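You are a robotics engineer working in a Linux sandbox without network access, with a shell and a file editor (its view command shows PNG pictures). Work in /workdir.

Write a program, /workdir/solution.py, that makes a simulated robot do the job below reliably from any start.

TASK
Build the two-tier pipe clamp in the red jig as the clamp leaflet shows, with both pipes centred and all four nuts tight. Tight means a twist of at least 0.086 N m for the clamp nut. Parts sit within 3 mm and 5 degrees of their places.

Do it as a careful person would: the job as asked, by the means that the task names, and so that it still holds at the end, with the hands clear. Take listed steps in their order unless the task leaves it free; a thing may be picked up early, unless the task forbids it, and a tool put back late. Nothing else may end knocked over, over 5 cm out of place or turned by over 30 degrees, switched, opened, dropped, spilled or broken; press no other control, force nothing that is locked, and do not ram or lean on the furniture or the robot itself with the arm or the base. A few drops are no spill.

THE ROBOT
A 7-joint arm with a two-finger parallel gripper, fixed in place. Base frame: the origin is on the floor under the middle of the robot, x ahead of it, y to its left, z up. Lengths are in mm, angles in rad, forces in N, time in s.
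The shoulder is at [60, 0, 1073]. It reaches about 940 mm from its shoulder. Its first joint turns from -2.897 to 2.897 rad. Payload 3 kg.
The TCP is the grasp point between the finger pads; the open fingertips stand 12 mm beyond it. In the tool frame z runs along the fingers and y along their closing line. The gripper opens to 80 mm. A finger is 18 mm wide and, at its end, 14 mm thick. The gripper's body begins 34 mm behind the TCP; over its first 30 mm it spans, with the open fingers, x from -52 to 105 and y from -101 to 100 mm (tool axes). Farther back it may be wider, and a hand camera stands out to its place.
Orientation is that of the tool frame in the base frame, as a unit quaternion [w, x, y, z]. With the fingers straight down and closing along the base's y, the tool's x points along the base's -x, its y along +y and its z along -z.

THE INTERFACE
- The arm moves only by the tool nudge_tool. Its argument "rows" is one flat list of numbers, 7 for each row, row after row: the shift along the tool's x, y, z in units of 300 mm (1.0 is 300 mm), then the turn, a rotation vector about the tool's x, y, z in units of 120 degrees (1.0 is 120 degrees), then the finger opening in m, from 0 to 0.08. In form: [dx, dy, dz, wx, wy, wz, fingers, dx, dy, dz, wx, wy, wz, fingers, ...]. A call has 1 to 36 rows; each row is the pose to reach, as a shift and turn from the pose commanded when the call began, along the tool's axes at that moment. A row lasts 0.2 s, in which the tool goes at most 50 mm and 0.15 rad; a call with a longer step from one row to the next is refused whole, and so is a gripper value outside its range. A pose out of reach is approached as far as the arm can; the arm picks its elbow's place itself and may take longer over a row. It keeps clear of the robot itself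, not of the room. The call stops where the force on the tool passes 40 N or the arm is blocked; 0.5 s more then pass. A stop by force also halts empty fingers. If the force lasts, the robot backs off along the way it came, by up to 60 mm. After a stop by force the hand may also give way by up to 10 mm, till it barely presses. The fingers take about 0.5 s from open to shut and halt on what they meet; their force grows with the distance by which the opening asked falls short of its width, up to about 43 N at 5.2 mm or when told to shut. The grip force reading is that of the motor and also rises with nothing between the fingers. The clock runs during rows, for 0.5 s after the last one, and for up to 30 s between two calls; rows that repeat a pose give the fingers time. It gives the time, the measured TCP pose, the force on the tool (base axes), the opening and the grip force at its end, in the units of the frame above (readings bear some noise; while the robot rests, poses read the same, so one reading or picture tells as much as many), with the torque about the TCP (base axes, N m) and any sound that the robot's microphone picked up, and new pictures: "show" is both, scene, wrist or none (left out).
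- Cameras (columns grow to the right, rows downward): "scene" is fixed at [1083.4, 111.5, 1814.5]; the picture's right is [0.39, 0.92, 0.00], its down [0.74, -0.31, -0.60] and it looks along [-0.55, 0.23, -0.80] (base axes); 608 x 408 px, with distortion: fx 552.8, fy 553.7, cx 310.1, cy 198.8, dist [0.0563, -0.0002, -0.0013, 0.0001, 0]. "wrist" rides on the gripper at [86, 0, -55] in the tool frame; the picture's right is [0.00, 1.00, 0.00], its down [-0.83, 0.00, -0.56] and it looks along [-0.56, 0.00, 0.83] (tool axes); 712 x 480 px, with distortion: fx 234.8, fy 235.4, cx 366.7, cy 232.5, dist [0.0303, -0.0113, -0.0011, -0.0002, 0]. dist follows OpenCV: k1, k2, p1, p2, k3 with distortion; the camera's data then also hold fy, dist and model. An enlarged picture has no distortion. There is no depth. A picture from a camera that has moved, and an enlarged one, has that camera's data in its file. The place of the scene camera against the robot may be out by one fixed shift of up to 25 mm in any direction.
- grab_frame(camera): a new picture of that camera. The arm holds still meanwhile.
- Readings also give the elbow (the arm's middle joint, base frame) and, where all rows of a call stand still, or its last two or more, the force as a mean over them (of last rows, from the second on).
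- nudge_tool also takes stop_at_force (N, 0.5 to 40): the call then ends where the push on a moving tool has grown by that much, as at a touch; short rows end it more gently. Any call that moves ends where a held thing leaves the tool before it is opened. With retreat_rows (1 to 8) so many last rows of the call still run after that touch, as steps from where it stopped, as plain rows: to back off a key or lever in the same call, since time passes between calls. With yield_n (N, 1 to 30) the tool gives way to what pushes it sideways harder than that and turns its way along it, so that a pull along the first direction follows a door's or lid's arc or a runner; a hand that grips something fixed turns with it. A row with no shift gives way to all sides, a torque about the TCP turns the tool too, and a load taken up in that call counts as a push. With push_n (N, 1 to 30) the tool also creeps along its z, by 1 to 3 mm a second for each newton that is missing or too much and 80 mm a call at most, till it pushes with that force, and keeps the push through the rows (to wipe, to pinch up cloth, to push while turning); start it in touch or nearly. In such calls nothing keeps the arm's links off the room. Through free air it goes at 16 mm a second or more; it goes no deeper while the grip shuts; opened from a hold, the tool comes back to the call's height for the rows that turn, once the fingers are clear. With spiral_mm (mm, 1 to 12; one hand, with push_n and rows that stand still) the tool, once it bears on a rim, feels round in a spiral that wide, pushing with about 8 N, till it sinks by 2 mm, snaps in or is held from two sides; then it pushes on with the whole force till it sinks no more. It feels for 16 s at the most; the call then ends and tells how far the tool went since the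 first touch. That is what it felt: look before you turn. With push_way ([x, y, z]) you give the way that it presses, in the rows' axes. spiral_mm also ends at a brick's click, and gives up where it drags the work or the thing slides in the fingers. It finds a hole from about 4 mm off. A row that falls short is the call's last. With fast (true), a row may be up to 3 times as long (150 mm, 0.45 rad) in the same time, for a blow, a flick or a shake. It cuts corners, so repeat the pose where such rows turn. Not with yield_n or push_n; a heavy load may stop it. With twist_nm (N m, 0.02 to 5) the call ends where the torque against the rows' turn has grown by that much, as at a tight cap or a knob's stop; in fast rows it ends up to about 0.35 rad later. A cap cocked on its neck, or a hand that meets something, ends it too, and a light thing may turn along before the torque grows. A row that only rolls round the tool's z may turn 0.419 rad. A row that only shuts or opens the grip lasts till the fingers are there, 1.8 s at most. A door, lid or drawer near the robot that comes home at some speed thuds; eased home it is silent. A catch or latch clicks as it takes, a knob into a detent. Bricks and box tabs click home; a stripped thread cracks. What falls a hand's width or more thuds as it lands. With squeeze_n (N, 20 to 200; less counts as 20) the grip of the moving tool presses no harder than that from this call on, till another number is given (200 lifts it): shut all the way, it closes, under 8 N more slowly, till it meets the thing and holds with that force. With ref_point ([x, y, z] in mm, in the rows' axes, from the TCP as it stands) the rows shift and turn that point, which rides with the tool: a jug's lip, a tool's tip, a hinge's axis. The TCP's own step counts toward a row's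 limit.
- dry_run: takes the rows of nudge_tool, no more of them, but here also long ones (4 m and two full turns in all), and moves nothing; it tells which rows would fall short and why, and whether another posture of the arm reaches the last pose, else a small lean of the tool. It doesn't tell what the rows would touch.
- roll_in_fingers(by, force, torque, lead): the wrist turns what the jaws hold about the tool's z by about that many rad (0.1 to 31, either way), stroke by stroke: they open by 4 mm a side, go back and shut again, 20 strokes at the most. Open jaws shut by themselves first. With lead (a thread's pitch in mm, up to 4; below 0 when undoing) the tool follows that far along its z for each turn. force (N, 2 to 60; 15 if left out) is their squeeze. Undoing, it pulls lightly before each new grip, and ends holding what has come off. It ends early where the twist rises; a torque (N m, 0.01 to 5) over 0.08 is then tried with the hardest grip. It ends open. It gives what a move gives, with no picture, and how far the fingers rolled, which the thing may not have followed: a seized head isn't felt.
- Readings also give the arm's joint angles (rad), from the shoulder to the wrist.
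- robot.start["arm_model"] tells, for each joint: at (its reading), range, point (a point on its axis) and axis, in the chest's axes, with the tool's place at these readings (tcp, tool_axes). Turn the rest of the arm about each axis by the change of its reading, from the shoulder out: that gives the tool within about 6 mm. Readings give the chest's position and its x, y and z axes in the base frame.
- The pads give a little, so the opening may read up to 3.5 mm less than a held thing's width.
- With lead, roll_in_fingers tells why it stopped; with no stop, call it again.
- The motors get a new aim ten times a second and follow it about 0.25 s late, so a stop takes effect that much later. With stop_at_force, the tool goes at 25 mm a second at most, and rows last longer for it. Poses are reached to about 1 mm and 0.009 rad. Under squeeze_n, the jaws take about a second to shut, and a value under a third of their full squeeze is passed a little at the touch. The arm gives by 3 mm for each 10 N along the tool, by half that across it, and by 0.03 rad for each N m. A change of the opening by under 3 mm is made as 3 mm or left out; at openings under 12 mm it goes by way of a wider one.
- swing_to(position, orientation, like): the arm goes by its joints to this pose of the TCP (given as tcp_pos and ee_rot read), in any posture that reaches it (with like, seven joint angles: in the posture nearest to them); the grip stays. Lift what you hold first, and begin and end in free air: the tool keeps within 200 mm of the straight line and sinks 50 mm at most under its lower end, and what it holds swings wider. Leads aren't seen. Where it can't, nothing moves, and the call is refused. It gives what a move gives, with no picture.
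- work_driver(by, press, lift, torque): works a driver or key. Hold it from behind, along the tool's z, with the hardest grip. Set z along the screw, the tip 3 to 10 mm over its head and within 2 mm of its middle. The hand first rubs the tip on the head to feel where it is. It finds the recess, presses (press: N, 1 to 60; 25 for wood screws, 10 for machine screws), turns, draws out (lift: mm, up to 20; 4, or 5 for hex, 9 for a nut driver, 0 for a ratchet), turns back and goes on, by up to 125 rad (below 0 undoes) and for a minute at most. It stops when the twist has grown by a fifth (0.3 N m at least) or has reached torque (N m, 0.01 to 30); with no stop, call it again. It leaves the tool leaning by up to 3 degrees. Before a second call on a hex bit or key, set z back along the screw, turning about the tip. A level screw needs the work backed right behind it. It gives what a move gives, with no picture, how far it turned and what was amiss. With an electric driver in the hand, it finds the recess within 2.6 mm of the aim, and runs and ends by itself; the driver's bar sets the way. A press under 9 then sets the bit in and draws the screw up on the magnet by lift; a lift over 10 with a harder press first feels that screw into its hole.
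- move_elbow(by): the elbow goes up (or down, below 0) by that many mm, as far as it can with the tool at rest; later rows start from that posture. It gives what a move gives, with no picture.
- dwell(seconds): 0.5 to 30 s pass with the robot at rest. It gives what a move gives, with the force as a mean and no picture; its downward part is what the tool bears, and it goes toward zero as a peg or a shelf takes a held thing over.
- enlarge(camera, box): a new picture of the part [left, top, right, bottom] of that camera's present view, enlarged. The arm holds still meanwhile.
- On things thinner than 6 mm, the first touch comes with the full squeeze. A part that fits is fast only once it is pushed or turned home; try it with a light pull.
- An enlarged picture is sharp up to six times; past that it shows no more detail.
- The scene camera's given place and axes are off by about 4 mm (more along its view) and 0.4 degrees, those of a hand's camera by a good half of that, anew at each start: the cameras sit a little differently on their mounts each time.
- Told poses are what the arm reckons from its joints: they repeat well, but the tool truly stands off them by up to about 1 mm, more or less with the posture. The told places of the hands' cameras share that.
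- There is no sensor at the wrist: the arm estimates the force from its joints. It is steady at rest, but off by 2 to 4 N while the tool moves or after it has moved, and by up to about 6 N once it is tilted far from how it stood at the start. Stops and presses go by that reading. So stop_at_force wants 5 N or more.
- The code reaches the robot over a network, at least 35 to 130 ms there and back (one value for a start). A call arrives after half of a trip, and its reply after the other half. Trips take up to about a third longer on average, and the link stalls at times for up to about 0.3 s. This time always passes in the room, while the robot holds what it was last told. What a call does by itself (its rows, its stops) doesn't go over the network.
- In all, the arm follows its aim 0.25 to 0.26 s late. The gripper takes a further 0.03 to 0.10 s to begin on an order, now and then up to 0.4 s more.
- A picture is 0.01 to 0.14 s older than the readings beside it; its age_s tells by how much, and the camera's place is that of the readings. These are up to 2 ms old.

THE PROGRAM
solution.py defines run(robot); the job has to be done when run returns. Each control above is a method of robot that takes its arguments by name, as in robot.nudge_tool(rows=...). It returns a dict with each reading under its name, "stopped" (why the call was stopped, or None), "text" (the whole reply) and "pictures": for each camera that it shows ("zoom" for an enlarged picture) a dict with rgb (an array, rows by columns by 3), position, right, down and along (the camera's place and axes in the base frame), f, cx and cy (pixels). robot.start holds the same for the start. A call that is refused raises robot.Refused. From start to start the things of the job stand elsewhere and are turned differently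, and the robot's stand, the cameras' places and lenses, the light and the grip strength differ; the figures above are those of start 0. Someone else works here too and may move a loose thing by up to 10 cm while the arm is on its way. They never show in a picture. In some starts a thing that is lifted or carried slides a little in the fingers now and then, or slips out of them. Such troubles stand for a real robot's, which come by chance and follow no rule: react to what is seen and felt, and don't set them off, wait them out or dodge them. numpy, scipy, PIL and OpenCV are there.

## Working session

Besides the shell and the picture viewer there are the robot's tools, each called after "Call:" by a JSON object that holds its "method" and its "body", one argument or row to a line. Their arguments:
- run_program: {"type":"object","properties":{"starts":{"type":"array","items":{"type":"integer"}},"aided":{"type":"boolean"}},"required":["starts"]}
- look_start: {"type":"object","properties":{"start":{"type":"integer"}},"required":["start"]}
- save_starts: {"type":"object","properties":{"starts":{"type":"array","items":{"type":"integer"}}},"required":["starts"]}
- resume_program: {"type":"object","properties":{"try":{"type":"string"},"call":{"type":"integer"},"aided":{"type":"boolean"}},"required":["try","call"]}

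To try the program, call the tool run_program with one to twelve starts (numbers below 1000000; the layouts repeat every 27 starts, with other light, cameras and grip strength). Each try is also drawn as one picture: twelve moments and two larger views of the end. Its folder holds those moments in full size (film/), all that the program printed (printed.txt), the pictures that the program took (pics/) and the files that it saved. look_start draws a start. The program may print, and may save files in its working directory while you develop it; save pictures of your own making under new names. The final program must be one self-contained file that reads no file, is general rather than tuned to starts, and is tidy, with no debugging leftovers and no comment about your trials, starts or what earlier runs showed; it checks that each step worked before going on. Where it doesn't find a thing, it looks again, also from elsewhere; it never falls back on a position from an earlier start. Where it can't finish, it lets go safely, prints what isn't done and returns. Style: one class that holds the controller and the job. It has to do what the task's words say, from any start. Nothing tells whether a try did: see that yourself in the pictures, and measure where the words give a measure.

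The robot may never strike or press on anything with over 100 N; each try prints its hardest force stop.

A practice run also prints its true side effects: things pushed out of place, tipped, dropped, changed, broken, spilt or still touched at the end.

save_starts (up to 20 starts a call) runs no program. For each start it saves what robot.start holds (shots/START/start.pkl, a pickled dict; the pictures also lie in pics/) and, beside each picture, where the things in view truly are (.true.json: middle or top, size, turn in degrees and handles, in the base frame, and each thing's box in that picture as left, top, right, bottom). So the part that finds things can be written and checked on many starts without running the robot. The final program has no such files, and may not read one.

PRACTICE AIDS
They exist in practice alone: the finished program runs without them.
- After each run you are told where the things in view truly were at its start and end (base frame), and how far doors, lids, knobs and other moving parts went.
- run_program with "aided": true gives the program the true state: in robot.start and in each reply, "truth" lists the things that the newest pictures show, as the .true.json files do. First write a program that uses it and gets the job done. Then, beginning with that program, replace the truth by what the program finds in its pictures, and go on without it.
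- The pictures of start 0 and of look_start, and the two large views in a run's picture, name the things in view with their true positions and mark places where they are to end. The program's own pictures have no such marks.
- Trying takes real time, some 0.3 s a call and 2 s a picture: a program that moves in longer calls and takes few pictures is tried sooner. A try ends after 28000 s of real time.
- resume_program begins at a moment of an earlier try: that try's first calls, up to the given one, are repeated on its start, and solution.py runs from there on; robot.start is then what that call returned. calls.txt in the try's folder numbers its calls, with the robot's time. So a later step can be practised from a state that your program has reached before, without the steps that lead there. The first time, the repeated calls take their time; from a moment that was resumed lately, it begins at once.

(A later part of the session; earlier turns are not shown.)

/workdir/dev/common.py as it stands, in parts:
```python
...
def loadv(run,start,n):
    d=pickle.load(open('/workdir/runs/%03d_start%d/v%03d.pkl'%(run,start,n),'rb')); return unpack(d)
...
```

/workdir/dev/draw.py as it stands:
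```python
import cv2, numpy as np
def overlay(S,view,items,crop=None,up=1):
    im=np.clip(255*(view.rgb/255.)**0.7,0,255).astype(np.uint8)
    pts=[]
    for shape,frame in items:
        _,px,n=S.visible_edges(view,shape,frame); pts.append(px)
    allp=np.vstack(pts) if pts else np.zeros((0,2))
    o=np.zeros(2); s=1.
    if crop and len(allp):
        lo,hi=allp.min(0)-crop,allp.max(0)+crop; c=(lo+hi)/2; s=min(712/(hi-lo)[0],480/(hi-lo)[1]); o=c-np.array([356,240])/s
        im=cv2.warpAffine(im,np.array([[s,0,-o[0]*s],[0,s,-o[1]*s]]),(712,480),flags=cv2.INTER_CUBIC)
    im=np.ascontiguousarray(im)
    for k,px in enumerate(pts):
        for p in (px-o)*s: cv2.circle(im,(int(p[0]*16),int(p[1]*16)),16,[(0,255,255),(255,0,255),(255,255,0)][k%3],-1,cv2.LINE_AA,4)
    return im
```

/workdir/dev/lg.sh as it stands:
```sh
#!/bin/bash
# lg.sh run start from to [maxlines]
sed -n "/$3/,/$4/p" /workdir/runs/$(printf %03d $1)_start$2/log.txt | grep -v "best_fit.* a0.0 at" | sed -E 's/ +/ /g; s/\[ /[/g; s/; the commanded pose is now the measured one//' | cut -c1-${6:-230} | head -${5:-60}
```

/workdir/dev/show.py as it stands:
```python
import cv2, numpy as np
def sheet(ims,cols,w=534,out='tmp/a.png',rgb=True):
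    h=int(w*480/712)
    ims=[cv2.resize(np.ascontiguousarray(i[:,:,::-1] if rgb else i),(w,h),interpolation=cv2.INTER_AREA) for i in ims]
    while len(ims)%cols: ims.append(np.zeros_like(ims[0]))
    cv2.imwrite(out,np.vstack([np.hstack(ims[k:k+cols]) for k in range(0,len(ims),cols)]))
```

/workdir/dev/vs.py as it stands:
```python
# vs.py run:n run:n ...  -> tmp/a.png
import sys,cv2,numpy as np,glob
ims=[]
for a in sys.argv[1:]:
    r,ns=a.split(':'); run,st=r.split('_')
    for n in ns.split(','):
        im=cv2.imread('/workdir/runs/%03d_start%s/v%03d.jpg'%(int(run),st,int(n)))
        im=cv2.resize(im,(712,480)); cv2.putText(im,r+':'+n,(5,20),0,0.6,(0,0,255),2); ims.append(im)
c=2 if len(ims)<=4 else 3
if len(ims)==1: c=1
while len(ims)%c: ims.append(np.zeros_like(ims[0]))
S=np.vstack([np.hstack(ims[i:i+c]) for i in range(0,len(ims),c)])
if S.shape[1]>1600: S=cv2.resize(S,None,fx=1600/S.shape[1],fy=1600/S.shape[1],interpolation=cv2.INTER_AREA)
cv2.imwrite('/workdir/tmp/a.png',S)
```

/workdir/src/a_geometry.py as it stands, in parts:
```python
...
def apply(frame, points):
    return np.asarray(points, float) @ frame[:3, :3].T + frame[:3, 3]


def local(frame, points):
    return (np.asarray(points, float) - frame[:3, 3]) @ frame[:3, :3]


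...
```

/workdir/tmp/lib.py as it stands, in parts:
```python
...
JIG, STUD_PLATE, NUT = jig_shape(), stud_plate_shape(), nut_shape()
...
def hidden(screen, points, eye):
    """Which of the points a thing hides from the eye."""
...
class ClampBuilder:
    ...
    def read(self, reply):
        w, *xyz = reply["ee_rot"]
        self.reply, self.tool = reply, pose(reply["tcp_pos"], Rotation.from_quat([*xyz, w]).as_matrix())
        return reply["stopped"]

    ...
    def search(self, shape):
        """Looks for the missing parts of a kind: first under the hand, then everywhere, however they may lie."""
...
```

Call:
{"method": "resume_program", "body": {
  "try": "019_start63",
  "call": 102
}}

```text
start 63: the program ran to its end; ended at 126 s after 6 calls; force stops 0; side effects: wp low0 is still touched; picture: runs/020_start63/film.png
truly, at the start (base frame, mm): red clamp jig middle [185.0, 471.0, 760.0], turned 6.0 degrees; stud plate middle [174.0, 581.0, 807.0], turned 6.0 degrees; green half shell middle [124.0, 295.0, 756.0], turned 98.0 degrees; green half shell middle [-126.0, 335.0, 750.0], turned -150.0 degrees; thick steel pipe middle [198.0, 357.0, 761.0], turned -84.0 degrees; green half shell middle [-56.0, 334.0, 759.0], turned 6.0 degrees; green half shell middle [52.0, 452.0, 759.0], turned 6.0 degrees; gold spacer plate middle [332.0, 377.0, 759.0], turned 6.0 degrees; gold spacer plate middle [391.0, 383.0, 759.0], turned 6.0 degrees; black half shell middle [9.0, 353.0, 757.0], turned 155.0 degrees; black half shell middle [-134.0, 474.0, 753.0], turned 119.0 degrees; thin steel pipe middle [362.0, 601.0, 758.0], turned 96.0 degrees; black half shell middle [40.0, 556.0, 757.0], turned 6.0 degrees; silver cover plate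 middle [321.0, 476.0, 760.0], turned 6.0 degrees; silver cover plate middle [380.0, 483.0, 760.0], turned 6.0 degrees; clamp nut middle [236.0, 286.0, 744.0], turned 49.0 degrees
truly, at the end (base frame, mm): red clamp jig middle [185.0, 471.0, 760.0], turned 6.0 degrees; stud plate middle [185.0, 471.0, 815.0], turned 6.0 degrees; green half shell middle [236.0, 476.0, 782.0], turned 6.0 degrees; green half shell middle [-126.0, 334.0, 751.0], turned -150.0 degrees; thick steel pipe middle [198.0, 357.0, 761.0], turned -84.0 degrees; green half shell middle [-56.0, 334.0, 759.0], turned 6.0 degrees; green half shell middle [52.0, 452.0, 759.0], turned 6.0 degrees; gold spacer plate middle [332.0, 377.0, 759.0], turned 6.0 degrees; gold spacer plate middle [391.0, 383.0, 759.0], turned 6.0 degrees; black half shell middle [9.0, 353.0, 757.0], turned 155.0 degrees; black half shell middle [-134.0, 474.0, 753.0], turned 119.0 degrees; thin steel pipe middle [362.0, 601.0, 758.0], turned 96.0 degrees; black half shell middle [40.0, 556.0, 757.0], turned 6.0 degrees; black half shell middle [-19.0, 550.0, 757.0], turned 6.0 degrees; silver cover plate middle [321.0, 476.0, 760.0], turned 6.0 degrees; silver cover plate middle [380.0, 483.0, 760.0], turned 6.0 degrees
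[1.724, 0.382, 0.211, 2.681, -0.695, 0.112, 2.08] [-130.9, 330.3, 755.4] [14.0, 188.1, 1336.0] 69.3
{'stopped': None, 'text': "would fall short: row 1, 2, 3, 4 (row 1: the arm would meet the robot's body; short by 11.0 mm and 0.0 rad; no clear posture reaches the last pose from here; it does with the tool turned by [-0.227, -0.14, 0.0] rad about the base axes)", 'would fall short': "row 1, 2, 3, 4 (row 1: the arm would meet the robot's body; short by 11.0 mm and 0.0 rad; no clear posture reaches the last pose from here; it does with the tool turned by [-0.227, -0.14, 0.0] rad about the base axes)"}
clock: 124.6
tcp_pos: [-131.0, 330.3, 756.4]
ee_rot: [-0.004, -0.263, 0.965, 0.0]
wrist_force: [-1.0, 0.2, 0.3]
ft_torque: [-0.12, -0.2, 0.1]
finger_gap: 69.3
grip_force: 31.2
joint angles: [1.719, 0.379, 0.216, 2.683, -0.691, 0.115, 2.077]
elbow: [13.9, 187.2, 1336.9]
out of reach, approached as far as the arm can: row 1 (row 1: the arm would meet the robot's body; short by 11.0 mm and 0.0 rad)
joints allow a turn about the tool's z of: [0.0, -6.109]
chest position: [-0.1, 0.2, 1073.0]
chest axes: [[1.0, 0.0, 0.0], [0.0, 1.0, 0.0], [0.0, 0.0, 1.0]]
would fall short: row 1 (row 1: the arm would meet the robot's body; short by 30.0 mm and 0.0 rad; another posture of the arm reaches the last pose)
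every row is in reach
would fall short: row 2 (row 2: the arm is stretched; short by 481.0 mm and 0.0 rad; no clear posture reaches the last pose from here)
clock: 125.7
tcp_pos: [-131.0, 330.3, 756.4]
ee_rot: [-0.004, -0.263, 0.965, 0.0]
wrist_force: [-1.1, 0.3, 0.3]
ft_torque: [-0.13, -0.22, 0.09]
finger_gap: 69.3
grip_force: 31.3
joint angles: [1.719, 0.379, 0.216, 2.683, -0.691, 0.115, 2.077]
elbow: [13.9, 187.2, 1336.9]
out of reach, approached as far as the arm can: row 1
chest position: [-0.1, 0.2, 1073.0]
chest axes: [[1.0, 0.0, 0.0], [0.0, 1.0, 0.0], [0.0, 0.0, 1.0]]
```

```bash
cd /workdir/dev && ./lg.sh 19 54 "DONE 10 " "DONE 11 " 60 150 | grep -v "grasp\|felt\|settle" | head -22; echo; ./lg.sh 19 56 "SURVEY" "DONE 1 " 80 150 | grep -v "m0...$" | head -16; echo; ./lg.sh 19 79 "SURVEY" "DONE 1 " 80 260 | grep -v "m0...$" | sed -n 5,20p
```

```text
 298.2 DONE 10 black half shell cpu 1.7 real 645
 304.5 v103 best_fit thin pipe m0.76 d [-0.3 -0.4 -0.9] a0.1 at [530.8 593.5 756.9] y3.1 t0.0
 313.8 taken gap 17.5 q [1.2 0.9 -0.4 1.3 0.4 1.1 -2.5]
 313.8 v104 fit thin pipe m0.27 d [-3.6 0.3 0.8] a1.3 at [8.3 0.3 6.7] y-0.2 t178.5
 313.8 v104 best_fit thin pipe m0.44 d [0.5 -0. -0. ] a0.1 at [8.8 0.3 6.7] y-0.2 t178.5
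 316.5 v105 fit thin pipe m0.73 d [0.6 -0.2 -1.5] a1.2 at [9.4 0.1 5.2] y0.0 t179.7
 316.5 v106 fit stud plate m0.76 d [-0.1 -0.1 0.1] a0.0 at [346.7 473.3 814.9] y3.1 t0.0
 321.5 lowered [0.2 -0.8 -0. ] y-0.1 t0.1 fall 0.0 F [-0.4, -1.5, -0.5]
 323.4 v107 fit stud plate m0.77 d [0.1 0.1 -0.2] a0.0 at [346.8 473.4 814.7] y3.1 t0.0
 323.4 v108 fit thin pipe m0.28 d [4.2 -0.5 0.1] a0.1 at [351. 472.9 831.8] y3.1 t0.0
 323.4 v108 best_fit thin pipe m0.71 d [2.1 -0.7 -4. ] a1.6 at [348.9 472.7 832.7] y2.9 t1.6
 327.5 v109 fit stud plate m0.69 d [0.2 0.4 -0. ] a0.1 at [347. 473.8 814.6] y3.1 t0.0
 327.5 v110 fit thin pipe m0.49 d [2.4 -0.7 -1.2] a0.0 at [349.4 473.1 830.4] y3.0 t0.0
 327.5 SETBACK RuntimeError('the thin pipe does not sit in its place')
 337.5 taken gap 17.5 q [2. 0.6 -1.1 2.1 0.7 0.8 0.5]
 337.5 v112 fit thin pipe m0.79 d [-1.6 0.3 -0.4] a0.3 at [10.5 0.3 5.6] y179.8 t179.5
 338.8 v113 fit thin pipe m0.78 d [-0.1 -0.4 -0. ] a0.1 at [10.4 -0. 5.6] y179.9 t179.4
 338.8 v114 fit stud plate m0.72 d [0.3 -0.1 0.3] a0.1 at [347.4 473.7 814.9] y3.1 t0.1
 341.2 lowered [-0.6 0.2 0.3] y-0.1 t0.1 fall 0.0 F [-0.3, -0.2, 0.7]
 343.2 v115 fit stud plate m0.71 d [0.1 0.1 -0.1] a0.1 at [347.5 473.8 814.9] y3.1 t0.1
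 343.2 v116 fit thin pipe m0.23 d [1.7 0.2 0.7] a0.1 at [349.1 474. 832.6] y3.2 t0.0
 343.2 v116 best_fit thin pipe m0.57 d [-1.9 -0.1 -2.9] a0.5 at [345.6 473.8 834. ] y3.2 t0.5

 74.6 SURVEY cpu 43.5 {} jig [377.7 487.8 760.3] y179.2 t0.0 board [379.1 488.3 744.8] y-0.9 t0.0
 74.6 grasp stud plate [-1.9 109.4 62.6] y-179.9 t0.0 grip [-10. 0. -39.7] y-180.0 t180.0 w 60 awk 0.0 strain 0.0 lean 0.00 cost 1.7 wt 1.3 cpu 0.0
 79.9 v47 settle stud plate m0.52 d [-0.8 -0.4 -0.9] a0.0 at [378.1 597.3 806.5] y179.2 t0.0
 79.9 grasp stud plate [-2.7 109. 61.7] y-180.0 t0.0 grip [-10. 0. -39.7] y180.0 t180.0 w 60 awk 0.0 strain 0.0 lean 0.00 cost 0.7 wt 1.3 cpu 0.0
 84.6 felt short 0.3 F [-0.8, 0.9, 1.2]
 87.3 taken gap 59.9 q [0.7 0.8 0.4 1.6 -0.4 0.8 -1.8]
 87.3 v48 fit stud plate m0.75 d [0.6 -0.3 -0.2] a0.4 at [-9.9 -0.3 -39.9] y179.9 t179.6
 89.1 v49 fit stud plate m0.53 d [-0. 0.3 0. ] a0.2 at [-9.9 0. -39.8] y179.9 t179.7
 89.1 v49 best_fit stud plate m0.63 d [-2.4 -0.1 -0.1] a0.2 at [-12.3 -0. -39.9] y179.9 t179.7
 89.1 v50 fit jig m0.48 d [-1.4 -0.9 -0.7] a0.1 at [376.3 486.9 759.6] y179.3 t0.0
 93.9 call nudge_tool {'stop_at_force': 8.0} -> stopped in row 4: the force on the tool changed by as much as was aske t 95.8 tcp [388.6, 487.0, 777.4
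 95.8 felt short 2.4 F [-0.2, -0.2, -1.6]
 95.8 lowered [0.4 -0.4 2.7] y-0.0 t0.2 fall 0.0 F [-0.2, -0.2, -1.6]
 97.7 v51 fit jig m0.29 d [-0. 0.2 0.1] a0.2 at [376.3 487.1 759.6] y179.1 t0.0
 97.7 v52 fit stud plate m0.62 d [1.3 0.2 2.8] a2.1 at [377.5 487.3 817.4] y179.1 t2.1
 102.1 v53 fit jig m0.35 d [1.2 0.4 0.7] a0.0 at [377.4 487.5 760.3] y179.1 t0.0

 77.2 felt short 0.4 F [-0.7, 0.2, 0.3]
 79.8 taken gap 59.8 q [0.9 1.1 0.5 1.2 -0.6 1. -1.7]
 79.8 v45 fit stud plate m0.72 d [-0.1 0.1 -0.1] a0.4 at [-9.4 0.1 -40.1] y0.0 t179.6
 81.6 v46 fit stud plate m0.76 d [-0.2 -0.1 0.2] a0.1 at [-9.7 0.1 -39.9] y-0.0 t179.6
 81.6 v47 fit jig m0.41 d [-0.5 0.1 -0.2] a0.2 at [263.2 609.3 759.4] y5.5 t0.0
 81.6 v47 best_fit jig m0.46 d [6.1 0.4 -0.1] a0.2 at [269.2 609.6 759.3] y5.7 t0.0
 83.3 v48 fit stud plate m0.92 d [0.1 0.2 -0.2] a0.1 at [-9.5 0.3 -40. ] y0.1 t179.5
 83.3 v49 fit jig m0.08 d [0.1 -0.1 0.1] a0.0 at [269.4 609.5 759.4] y5.8 t0.0
 83.3 v49 best_fit jig m0.38 d [4.4 0.4 0.5] a0.1 at [273.7 609.9 759.9] y5.7 t0.0
 87.0 call nudge_tool {'stop_at_force': 8.0} -> stopped in row 4: the force on the tool changed by as much as was aske t 88.5 tcp [282.7, 611.1, 781.3] F [-0.2, -1.5, -5.8] T [0.22, -0.02, 0.08] gap 59.5 q7 -1.67
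 88.5 felt short 6.6 F [-0.2, -1.5, -5.8]
 88.5 call nudge_tool {'push_n': 8, 'spiral_mm': 3, 'push_way': [-0.001589016398849113, -0.008088992913386618, 0.9999660210329809]} -> t 98.6 tcp [285.1, 615.5, 782.0] F [-0.3, 0.3, -5.5] T [-0.03, -0.05, 0.03] gap 59.5 q7 -1.672
 98.6 SETBACK RuntimeError('the stud plate did not go in')
 100.7 v50 fit stud plate m0.91 d [-1.4 2.7 2. ] a3.5 at [-10.9 2.9 -38. ] y-0.4 t176.0
 100.7 v51 fit jig m0.21 d [0.9 -0.3 0.1] a0.0 at [274.7 609.6 759.9] y5.6 t0.0
 100.7 v51 best_fit jig m0.21 d [-5.6 -3.5 0. ] a1.5 at [269. 606.1 760. ] y7.2 t0.0
```

```bash
cd /workdir/dev && python3 vs.py 19_54:105,108,110 19_56:49,50 19_79:47
```

```text
(no output)
```

View /workdir/tmp/a.png

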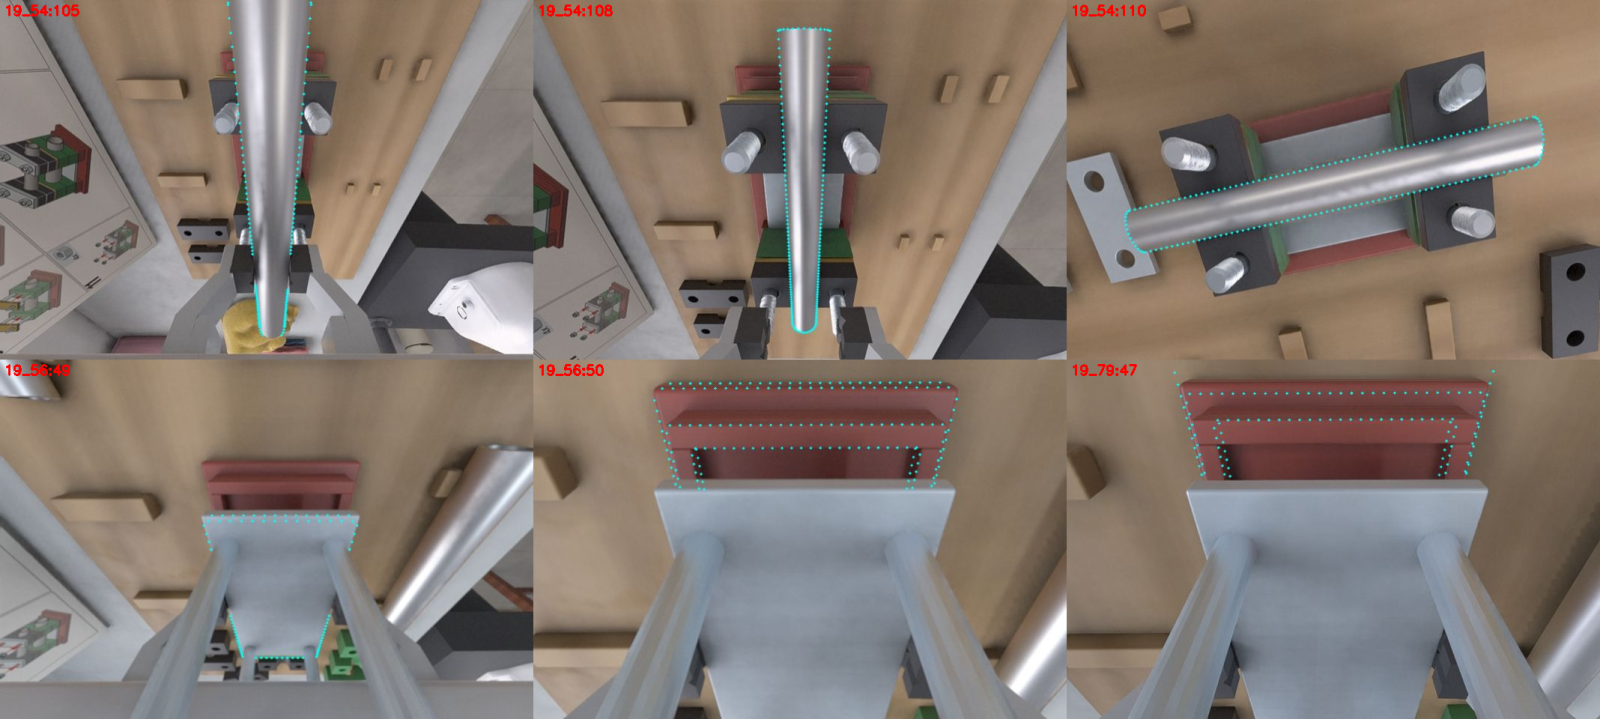

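```bash
cd /workdir/dev && for s in 54 56; do ./lg.sh 19 $s "DONE 4 " "DONE 5 " 60 130 | grep "settle\|SETB" | head -5; done; echo; ./lg.sh 19 54 "DONE 15 " "DONE 16 " 80 170 | grep "grasp\|SETB\|settle nut m0.[3-9]" | head -12; echo;  grep -E "^ *[0-9.]+ +nut" ../runs/019_start68/log.txt; ./lg.sh 19 68 "DONE 15 " "ABORT" 80 130 | grep "settle nut m0.[4-9]" | head; ./lg.sh 19 64 "DONE 8 " "DONE 9 " 60 200 | grep "grasp\|set down\|SETB" | head -5
```

```text
 153.8 v64 settle green half shell m0.09 d [-7.6 -6.4 -0.9] a180.0 at [204.3 455.5 758.2] y5.0 t0.0
 153.8 SETBACK RuntimeError('the green half shell was no longer where it had been seen')
 160.9 v66 settle green half shell m0.82 d [0.2 0.4 2.9] a0.0 at [188.7 404.9 759.7] y-171.6 t180.0
 165.8 v67 settle green half shell m0.91 d [0.7 -0. -1.2] a0.0 at [189.4 404.9 758.5] y-171.6 t180.0
 206.4 v80 settle green half shell m0.03 d [3. -5.5 2. ] a1.8 at [245.2 479. 760.6] y177.3 t180.0
 206.4 SETBACK RuntimeError('the green half shell was no longer where it had been seen')
 213.5 v82 settle green half shell m0.87 d [-0.1 0.3 2.8] a0.0 at [254.5 427.1 759.7] y177.2 t180.0
 219.0 v83 settle green half shell m0.84 d [-0.1 -1.2 -0.9] a0.0 at [254.3 425.8 758.8] y177.2 t180.0

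 456.1 v150 settle nut m0.75 d [0.2 2.7 11.3] a178.6 at [289.2 431.4 806.6] y-177.0 t90.0
 456.1 grasp nut [-58. -39.4 62.3] y179.9 t90.0 grip [-5.9 -0. 10.9] y89.0 t62.7 w 17 awk 9.0 strain 0.0 lean 0.48 cost 20.8 wt -0.2 cpu 8.3
 473.3 SETBACK RuntimeError('the nut was no longer where it had been seen')
 478.9 v153 settle nut m0.63 d [-0.1 -1.8 -1.1] a22.5 at [256. 495.7 754.8] y152.5 t64.0
 478.9 grasp nut [-87.3 25.3 14.6] y149.4 t64.0 grip [-2.1 -1.2 15.3] y-174.2 t102.7 w 8 awk 13.9 strain 0.0 lean 0.87 cost 24.8 wt 1.0 cpu 17.5
 504.5 SETBACK RuntimeError('the nut was no longer where it had been seen')
 511.7 v156 settle nut m0.66 d [-13.3 -4.1 8.9] a32.0 at [309.4 505.1 759.6] y47.7 t0.0
 544.8 v166 settle nut m0.70 d [1.1 2.7 -5.1] a2.3 at [588.2 650.8 750.8] y148.0 t42.7
 544.8 grasp nut [290. -80.6 8.7] y24.3 t0.0 grip [0. -0. 10.5] y-150.0 t180.0 w 17 awk 1.1 strain 0.0 lean 0.00 cost 2.9 wt -0.4 cpu 0.1
 552.6 v167 settle nut m0.60 d [0.3 -0.1 0.2] a0.1 at [639.3 408.9 753.1] y27.5 t0.0
 552.6 grasp nut [290.4 -80.6 8.5] y24.4 t0.0 grip [0. -0. 10.5] y-150.0 t180.0 w 17 awk 1.1 strain 0.0 lean 0.00 cost 2.2 wt -0.4 cpu 0.1

  67.8     nut [ 245.8 -184.5   -0.5] y48.5 t0.0 m0.69
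  67.8     nut [ 367.4 -158.4   -0.5] y48.5 t0.0 m0.73
  67.8     nut [ -23.1 -193.6   -0.5] y57.2 t0.0 m0.71
 409.3 v134 settle nut m0.49 d [-0.4 0. 0.8] a180.0 at [324.1 446.5 755.4] y-62.3 t90.0
 258.7 grasp black half shell [-298. 105.1 9. ] y173.0 t20.6 grip [5.6 0. 8.9] y180.0 t148.0 w 70 awk 3.2 strain 1.2 lean 0.20 cost 5.9 wt 0.1 cpu 0.1
 263.3 grasp black half shell [-298.6 106. 9.1] y172.9 t20.1 grip [4.4 -0. 7.3] y180.0 t148.5 w 70 awk 2.7 strain 1.1 lean 0.20 cost 4.7 wt 0.1 cpu 0.1
 301.6 set down [-182. -56. 14.6] y90.0 t5.0 cpu 0.0
 308.6 SETBACK RuntimeError('the black half shell could not be fitted as it was held')
 310.6 grasp black half shell [-182.4 -55.5 12.3] y89.7 t0.0 grip [0. 0. 8.5] y-180.0 t180.0 w 70 awk 0.6 strain 0.0 lean nan cost 1.9 wt -1.3 cpu 0.1
```

```bash
cd /workdir/dev && python3 vs.py 19_54:150,153,156 19_68:134 19_64:84,85;  ./lg.sh 19 64 "DONE 8 " "set down" 60 140 | sed -n 6,20p
```

```text
 271.6 taken gap 69.5 q [1. 1.1 0.7 1. -0.6 1.1 -0.7]
 271.6 v91 fit black half shell m0.82 d [-0.7 -0.1 -0.5] a0.6 at [3.5 -0.1 7. ] y-179.9 t148.2
 277.9 v92 fit black half shell m0.07 d [-0.2 -0.1 2.2] a6.8 at [3.3 -0.1 9.2] y-179.4 t141.4
 277.9 v92 best_fit black half shell m0.57 d [1.3 -0.2 1.4] a7.6 at [4.6 -0.3 10.6] y179.4 t148.9
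 277.9 v93 fit stud plate m0.64 d [0.3 -0.5 0.8] a0.3 at [331.2 526.5 815.3] y138.9 t0.0
 285.3 v94 fit black half shell m0.56 d [-0. 0.2 -0. ] a0.6 at [4.6 -0.1 10.6] y-179.9 t149.0
 285.3 v95 fit stud plate m0.26 d [-0.3 0.6 -0.6] a0.4 at [330.9 527. 814.7] y139.3 t0.0
 289.8 area v96 [1. -2.1 16.1]
 289.8 v97 fit stud plate m0.69 d [0.6 0.8 -0.5] a0.3 at [331.8 527.3 814.8] y139.1 t0.2
 294.3 v98 fit black half shell m0.61 d [-0.1 -0. -0.4] a0.1 at [4.5 -0.2 10.2] y-179.9 t148.9
 294.3 v99 fit stud plate m0.29 d [-0.9 -0.2 -0.1] a0.0 at [330.9 527.1 814.8] y139.1 t0.0
 301.6 v100 fit black half shell m0.55 d [0.2 -0.1 0.3] a0.6 at [4.7 -0.3 10.5] y179.3 t148.9
 301.6 v100 best_fit black half shell m0.60 d [0. -0.1 0.7] a2.3 at [4.7 -0.4 11.2] y179.6 t146.6
 301.6 v101 fit stud plate m0.64 d [0.2 -0.5 0.6] a0.2 at [331.1 526.6 815.3] y138.9 t0.0
 301.6 set down [-182. -56. 14.6] y90.0 t5.0 cpu 0.0
```

View /workdir/tmp/a.png

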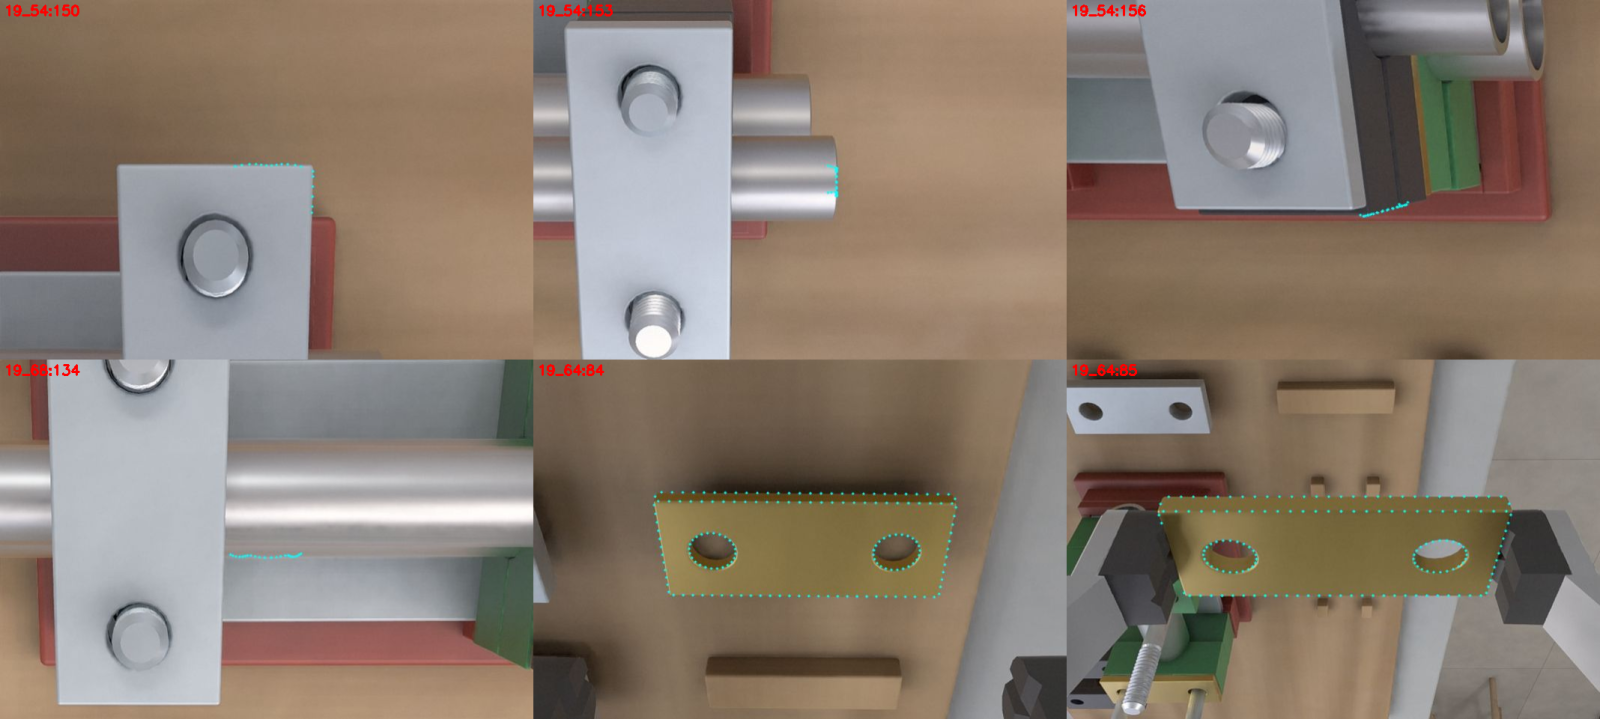

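```bash
cd /workdir/dev && grep -m2 "TEXT" ../runs/019_start55/log.txt | cut -c1-400; grep -m1 "TEXT.*torque" ../runs/019_start55/log.txt | cut -c1-500; cat > nuts.py <<'E'
import re,glob,sys
for f in sorted(glob.glob('/workdir/runs/%03d_start*/log.txt'%int(sys.argv[1]))):
    o='';L=open(f).read().split('\n')
    for i,l in enumerate(L):
        if 'call roll_in' in l:
            r=re.search(r'(-?[\d.]+) rad|rolled[^\d-]*(-?[\d.]+)',L[i+1]); z=re.search(r'nut m(\S+).* at \[\s*\S+\s+\S+\s+(\S+?)\s*\]',L[i+2])
            o+='%s%s(%s,%s) '%(r and (r[1] or r[2]),'T' if '-> ' in l and 'twist' in l else '' if '->  t' in l else '?',z and z[2][1:],z and z[1][1:3])
        if 'DONE' in l and 'nut' in l: o+='| '
    print(f.split('/')[3][9:],o)
E
python3 nuts.py 19
```

```text
 472.8    TEXT ['fingers rolled: 15.708']
 522.3    TEXT ['fingers rolled: 14.504']
54 15.708(62.4,.6) 14.399T(58.6,.7) 0.017T(58.9,.7) | 15.708(62.3,.6) 14.486T(58.8,.7) 0.017T(58.9,.7) | 15.708(62.1,.6) 14.556T(58.4,.7) 0.035T(58.5,.7) | 15.708(62.2,.6) 14.486T(58.7,.6) 0.017T(59.1,.7) | 
55 15.708(62.8,.7) 14.504T(59.2,.7) 0.035T(59.1,.7) | 15.708(62.5,.6) 14.416T(59.1,.7) 0.035T(59.,.7) | 15.708(62.9,.7) 14.504T(59.1,.6) 0.035T(59.1,.7) | 15.708(62.6,.6) 14.521T(59.4,.7) 0.017T(59.2,.6) | 
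56 15.708(63.,.6) 14.486T(59.2,.6) 1.065T(59.6,.6) | 15.708(62.9,.6) 14.539T(59.1,.8) 0.035T(59.4,.7) | 15.708(62.7,.6) 14.539T(59.3,.7) 0.017T(59.5,.7) | 15.708(63.1,.7) 14.416T(59.3,.7) 0.035T(59.2,.6) | 
57 15.708(61.6,.6) 14.573T(58.2,.6) 0.017T(58.2,.6) | 15.708(61.9,.7) 14.19T(58.3,.6) 0.017T(58.1,.6) | 15.708(61.9,.6) 14.469T(58.5,.6) 2.723T(58.,.6) | 15.708(61.7,.6) 14.469T(58.5,.7) 0.017T(58.5,.7) | 
60 15.708(62.7,.7) 14.521T(59.2,.7) 0.017T(59.2,.7) | 15.708(62.8,.7) 14.504T(59.4,.8) 0.017T(59.5,.7) | 15.708(62.7,.7) 14.399T(59.2,.7) 0.017T(59.3,.7) | 15.708(63.,.6) 14.608T(59.3,.7) 0.035T(59.5,.7) | 
61 15.708(62.4,.6) 14.486T(59.,.7) 0.035T(58.5,.7) | 15.708(62.8,.7) 14.399T(59.1,.7) 3.037T(59.4,.7) | 15.708(62.5,.7) 14.416T(58.7,.6) 0.0T(58.8,.6) | 15.708(62.4,.6) 14.416T(58.5,.6) 4.067T(58.6,.7) | 
63 
64 15.708(62.2,.6) 14.416T(58.7,.7) 0.017T(58.7,.7) | 15.708(62.6,.5) 14.504T(58.9,.7) 0.035T(58.9,.7) | 15.708(62.5,.6) 14.399T(58.8,.7) 3.037T(58.9,.7) | 15.708(62.6,.5) 14.608T(59.,.7) 3.142T(58.6,.7) | 
67 15.708(62.6,.7) 14.399T(59.6,.7) 0.035T(59.4,.7) | 15.708(62.9,.7) 14.399T(59.4,.7) 0.035T(59.5,.7) | 15.708(63.3,.6) 14.539T(59.2,.7) 0.035T(59.4,.7) | 15.708(62.3,.6) 14.521T(58.9,.7) 0.035T(59.,.7) | 
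68 
72 15.708(62.4,.7) 14.573T(59.,.7) 0.017T(59.,.7) | 15.708(62.3,.6) 15.708(58.7,.5) 0.035T(58.5,.7) 0.035T(58.6,.7) | 15.708(62.4,.6) 14.451T(58.8,.7) 0.035T(58.9,.7) | 15.708(62.4,.6) 14.451T(58.7,.8) 0.0T(58.6,.7) | 
79 15.708(62.3,.6) 14.451T(58.6,.8) 0.035T(58.6,.8) | 15.708(63.,.6) 14.19T(58.6,.6) 0.035T(58.8,.6) | 15.708(62.3,.7) 14.539T(58.6,.7) 1.047T(58.9,.7) | 15.708(62.7,.6) 14.573T(58.9,.7) 1.85T(59.3,.6) | 
```

```bash
cd /workdir/runs && grep -h SOUND 019_*/log.txt | cut -c8-160 | sort | uniq -c | head; grep -h -i "nut" 011*/printed.txt | tail -3 | cut -c1-400; ls 019_start55/film | tail -4; cd ../dev; cat > t7.py <<'E'
from common import *
v=loadv(19,56,50); print([getattr(s.shape,'name','hand') for s in v.screens])
P=apply(v.result[0],[(x,0,11) for x in (65.7,-65.7)])
for s in v.screens: print(hidden(s,P,v.camera[:3,3]),local(s.frame,P),local(s.frame,v.camera[:3,3]))
E
python3 t7.py
```

```text
      1    SOUND ['heard: thud']
08_521s.png
09_666s.png
10_875s.png
11_1042s.png
['hand', 'palm', 'stud plate']
[False False] [[-77.86   0.79  29.18]
 [ 53.54   0.18  29.06]] [ 85.46  -1.09 -51.29]
[False False] [[-77.86   0.79  83.18]
 [ 53.54   0.18  83.06]] [85.46 -1.09  2.71]
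[ True False] [[ 65.16   0.82 -69.45]
 [-66.23   0.54 -68.65]] [-97.74  -0.83  11.86]
```

View /workdir/runs/019_start57/film.png

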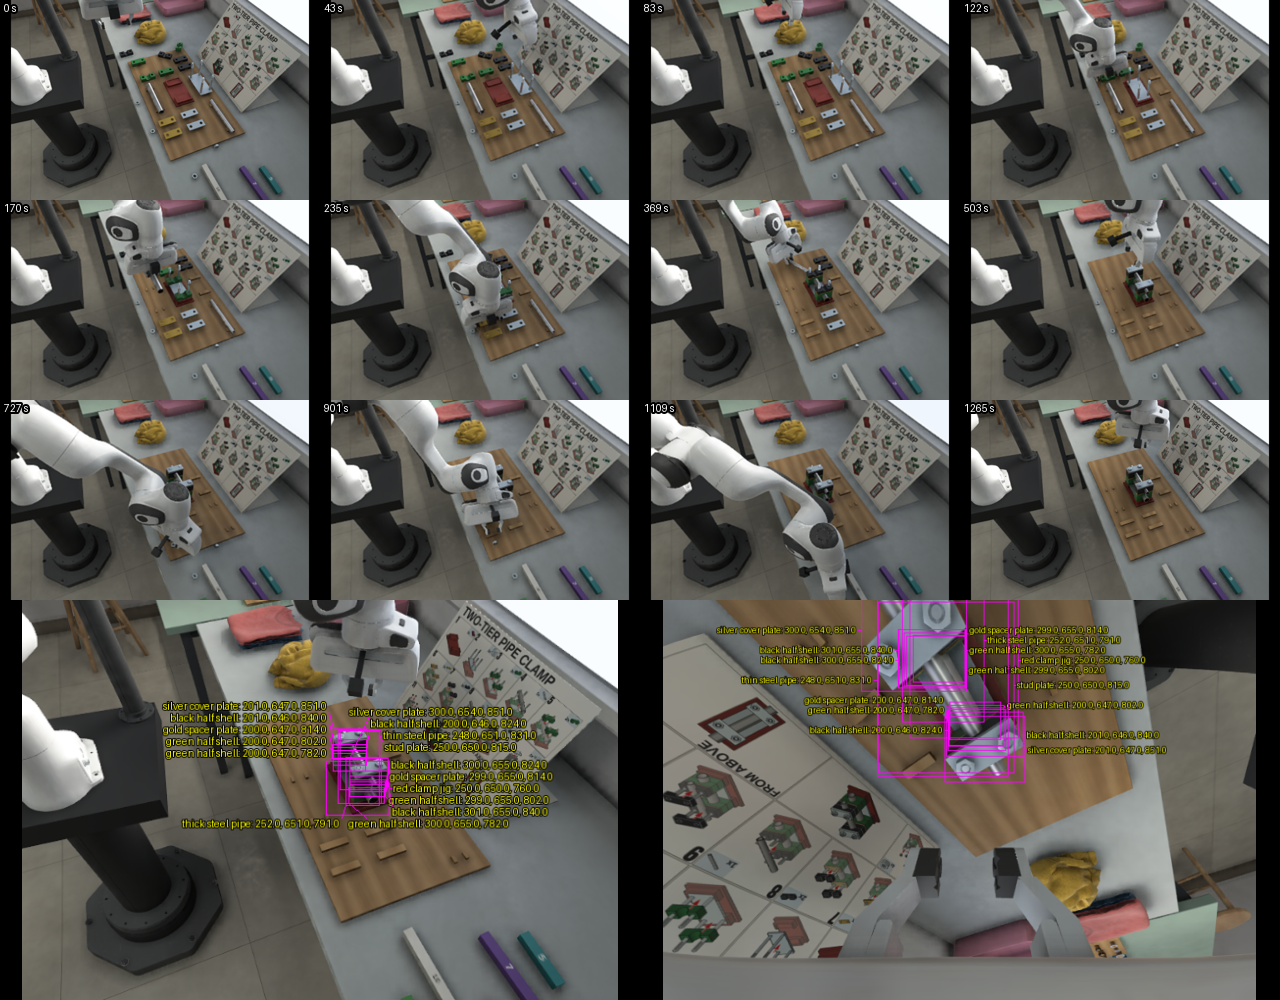

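```bash
cd /workdir/runs && grep -B3 -A2 SOUND 019_*/log.txt | sed -E 's/ +/ /g' | cut -c1-230; cd ../dev; cat > t7.py <<'E'
from common import *
ims=[]
for r,n,k in [(19,56,50),(19,56,2)]:
    v=loadv(r,n,k); ims.append(overlay(S,v,[(JIG,v.result[0])])); ims.append(overlay(S,v,[]))
cv2.imwrite('../tmp/a.png',np.vstack([np.hstack(ims[:2]),np.hstack(ims[2:])])[:,:,::-1])
E
python3 t7.py
```

```text
019_start64/log.txt- 94.2 grasp green half shell [-133.7 -112. 14.2] y-180.0 t0.0 grip [0. 0. 6.] y180.0 t180.0 w 70 awk 0.0 strain 0.0 lean 0.00 cost 0.7 wt 0.2 cpu 0.1
019_start64/log.txt- 99.6 felt short 0.4 F [0.4, 0.1, -0.2]
019_start64/log.txt- 100.6 call nudge_tool {} -> stopped in row 4: the held thing left the tool; the commanded pose is t 102.0 tcp [157.2, 531.8, 896.9] F [-0.8, 0.7, -1.4] T [0.08, -0.27, -0.06] gap 11.0 q7 -0.684
019_start64/log.txt: 100.6 SOUND ['heard: thud']
019_start64/log.txt- 102.0 SETBACK RuntimeError('stopped in row 4: the held thing left the tool; the commanded pose is now the measured one')
019_start64/log.txt- 108.9 area v46 [-133.5 -112.5 -0. ]
```

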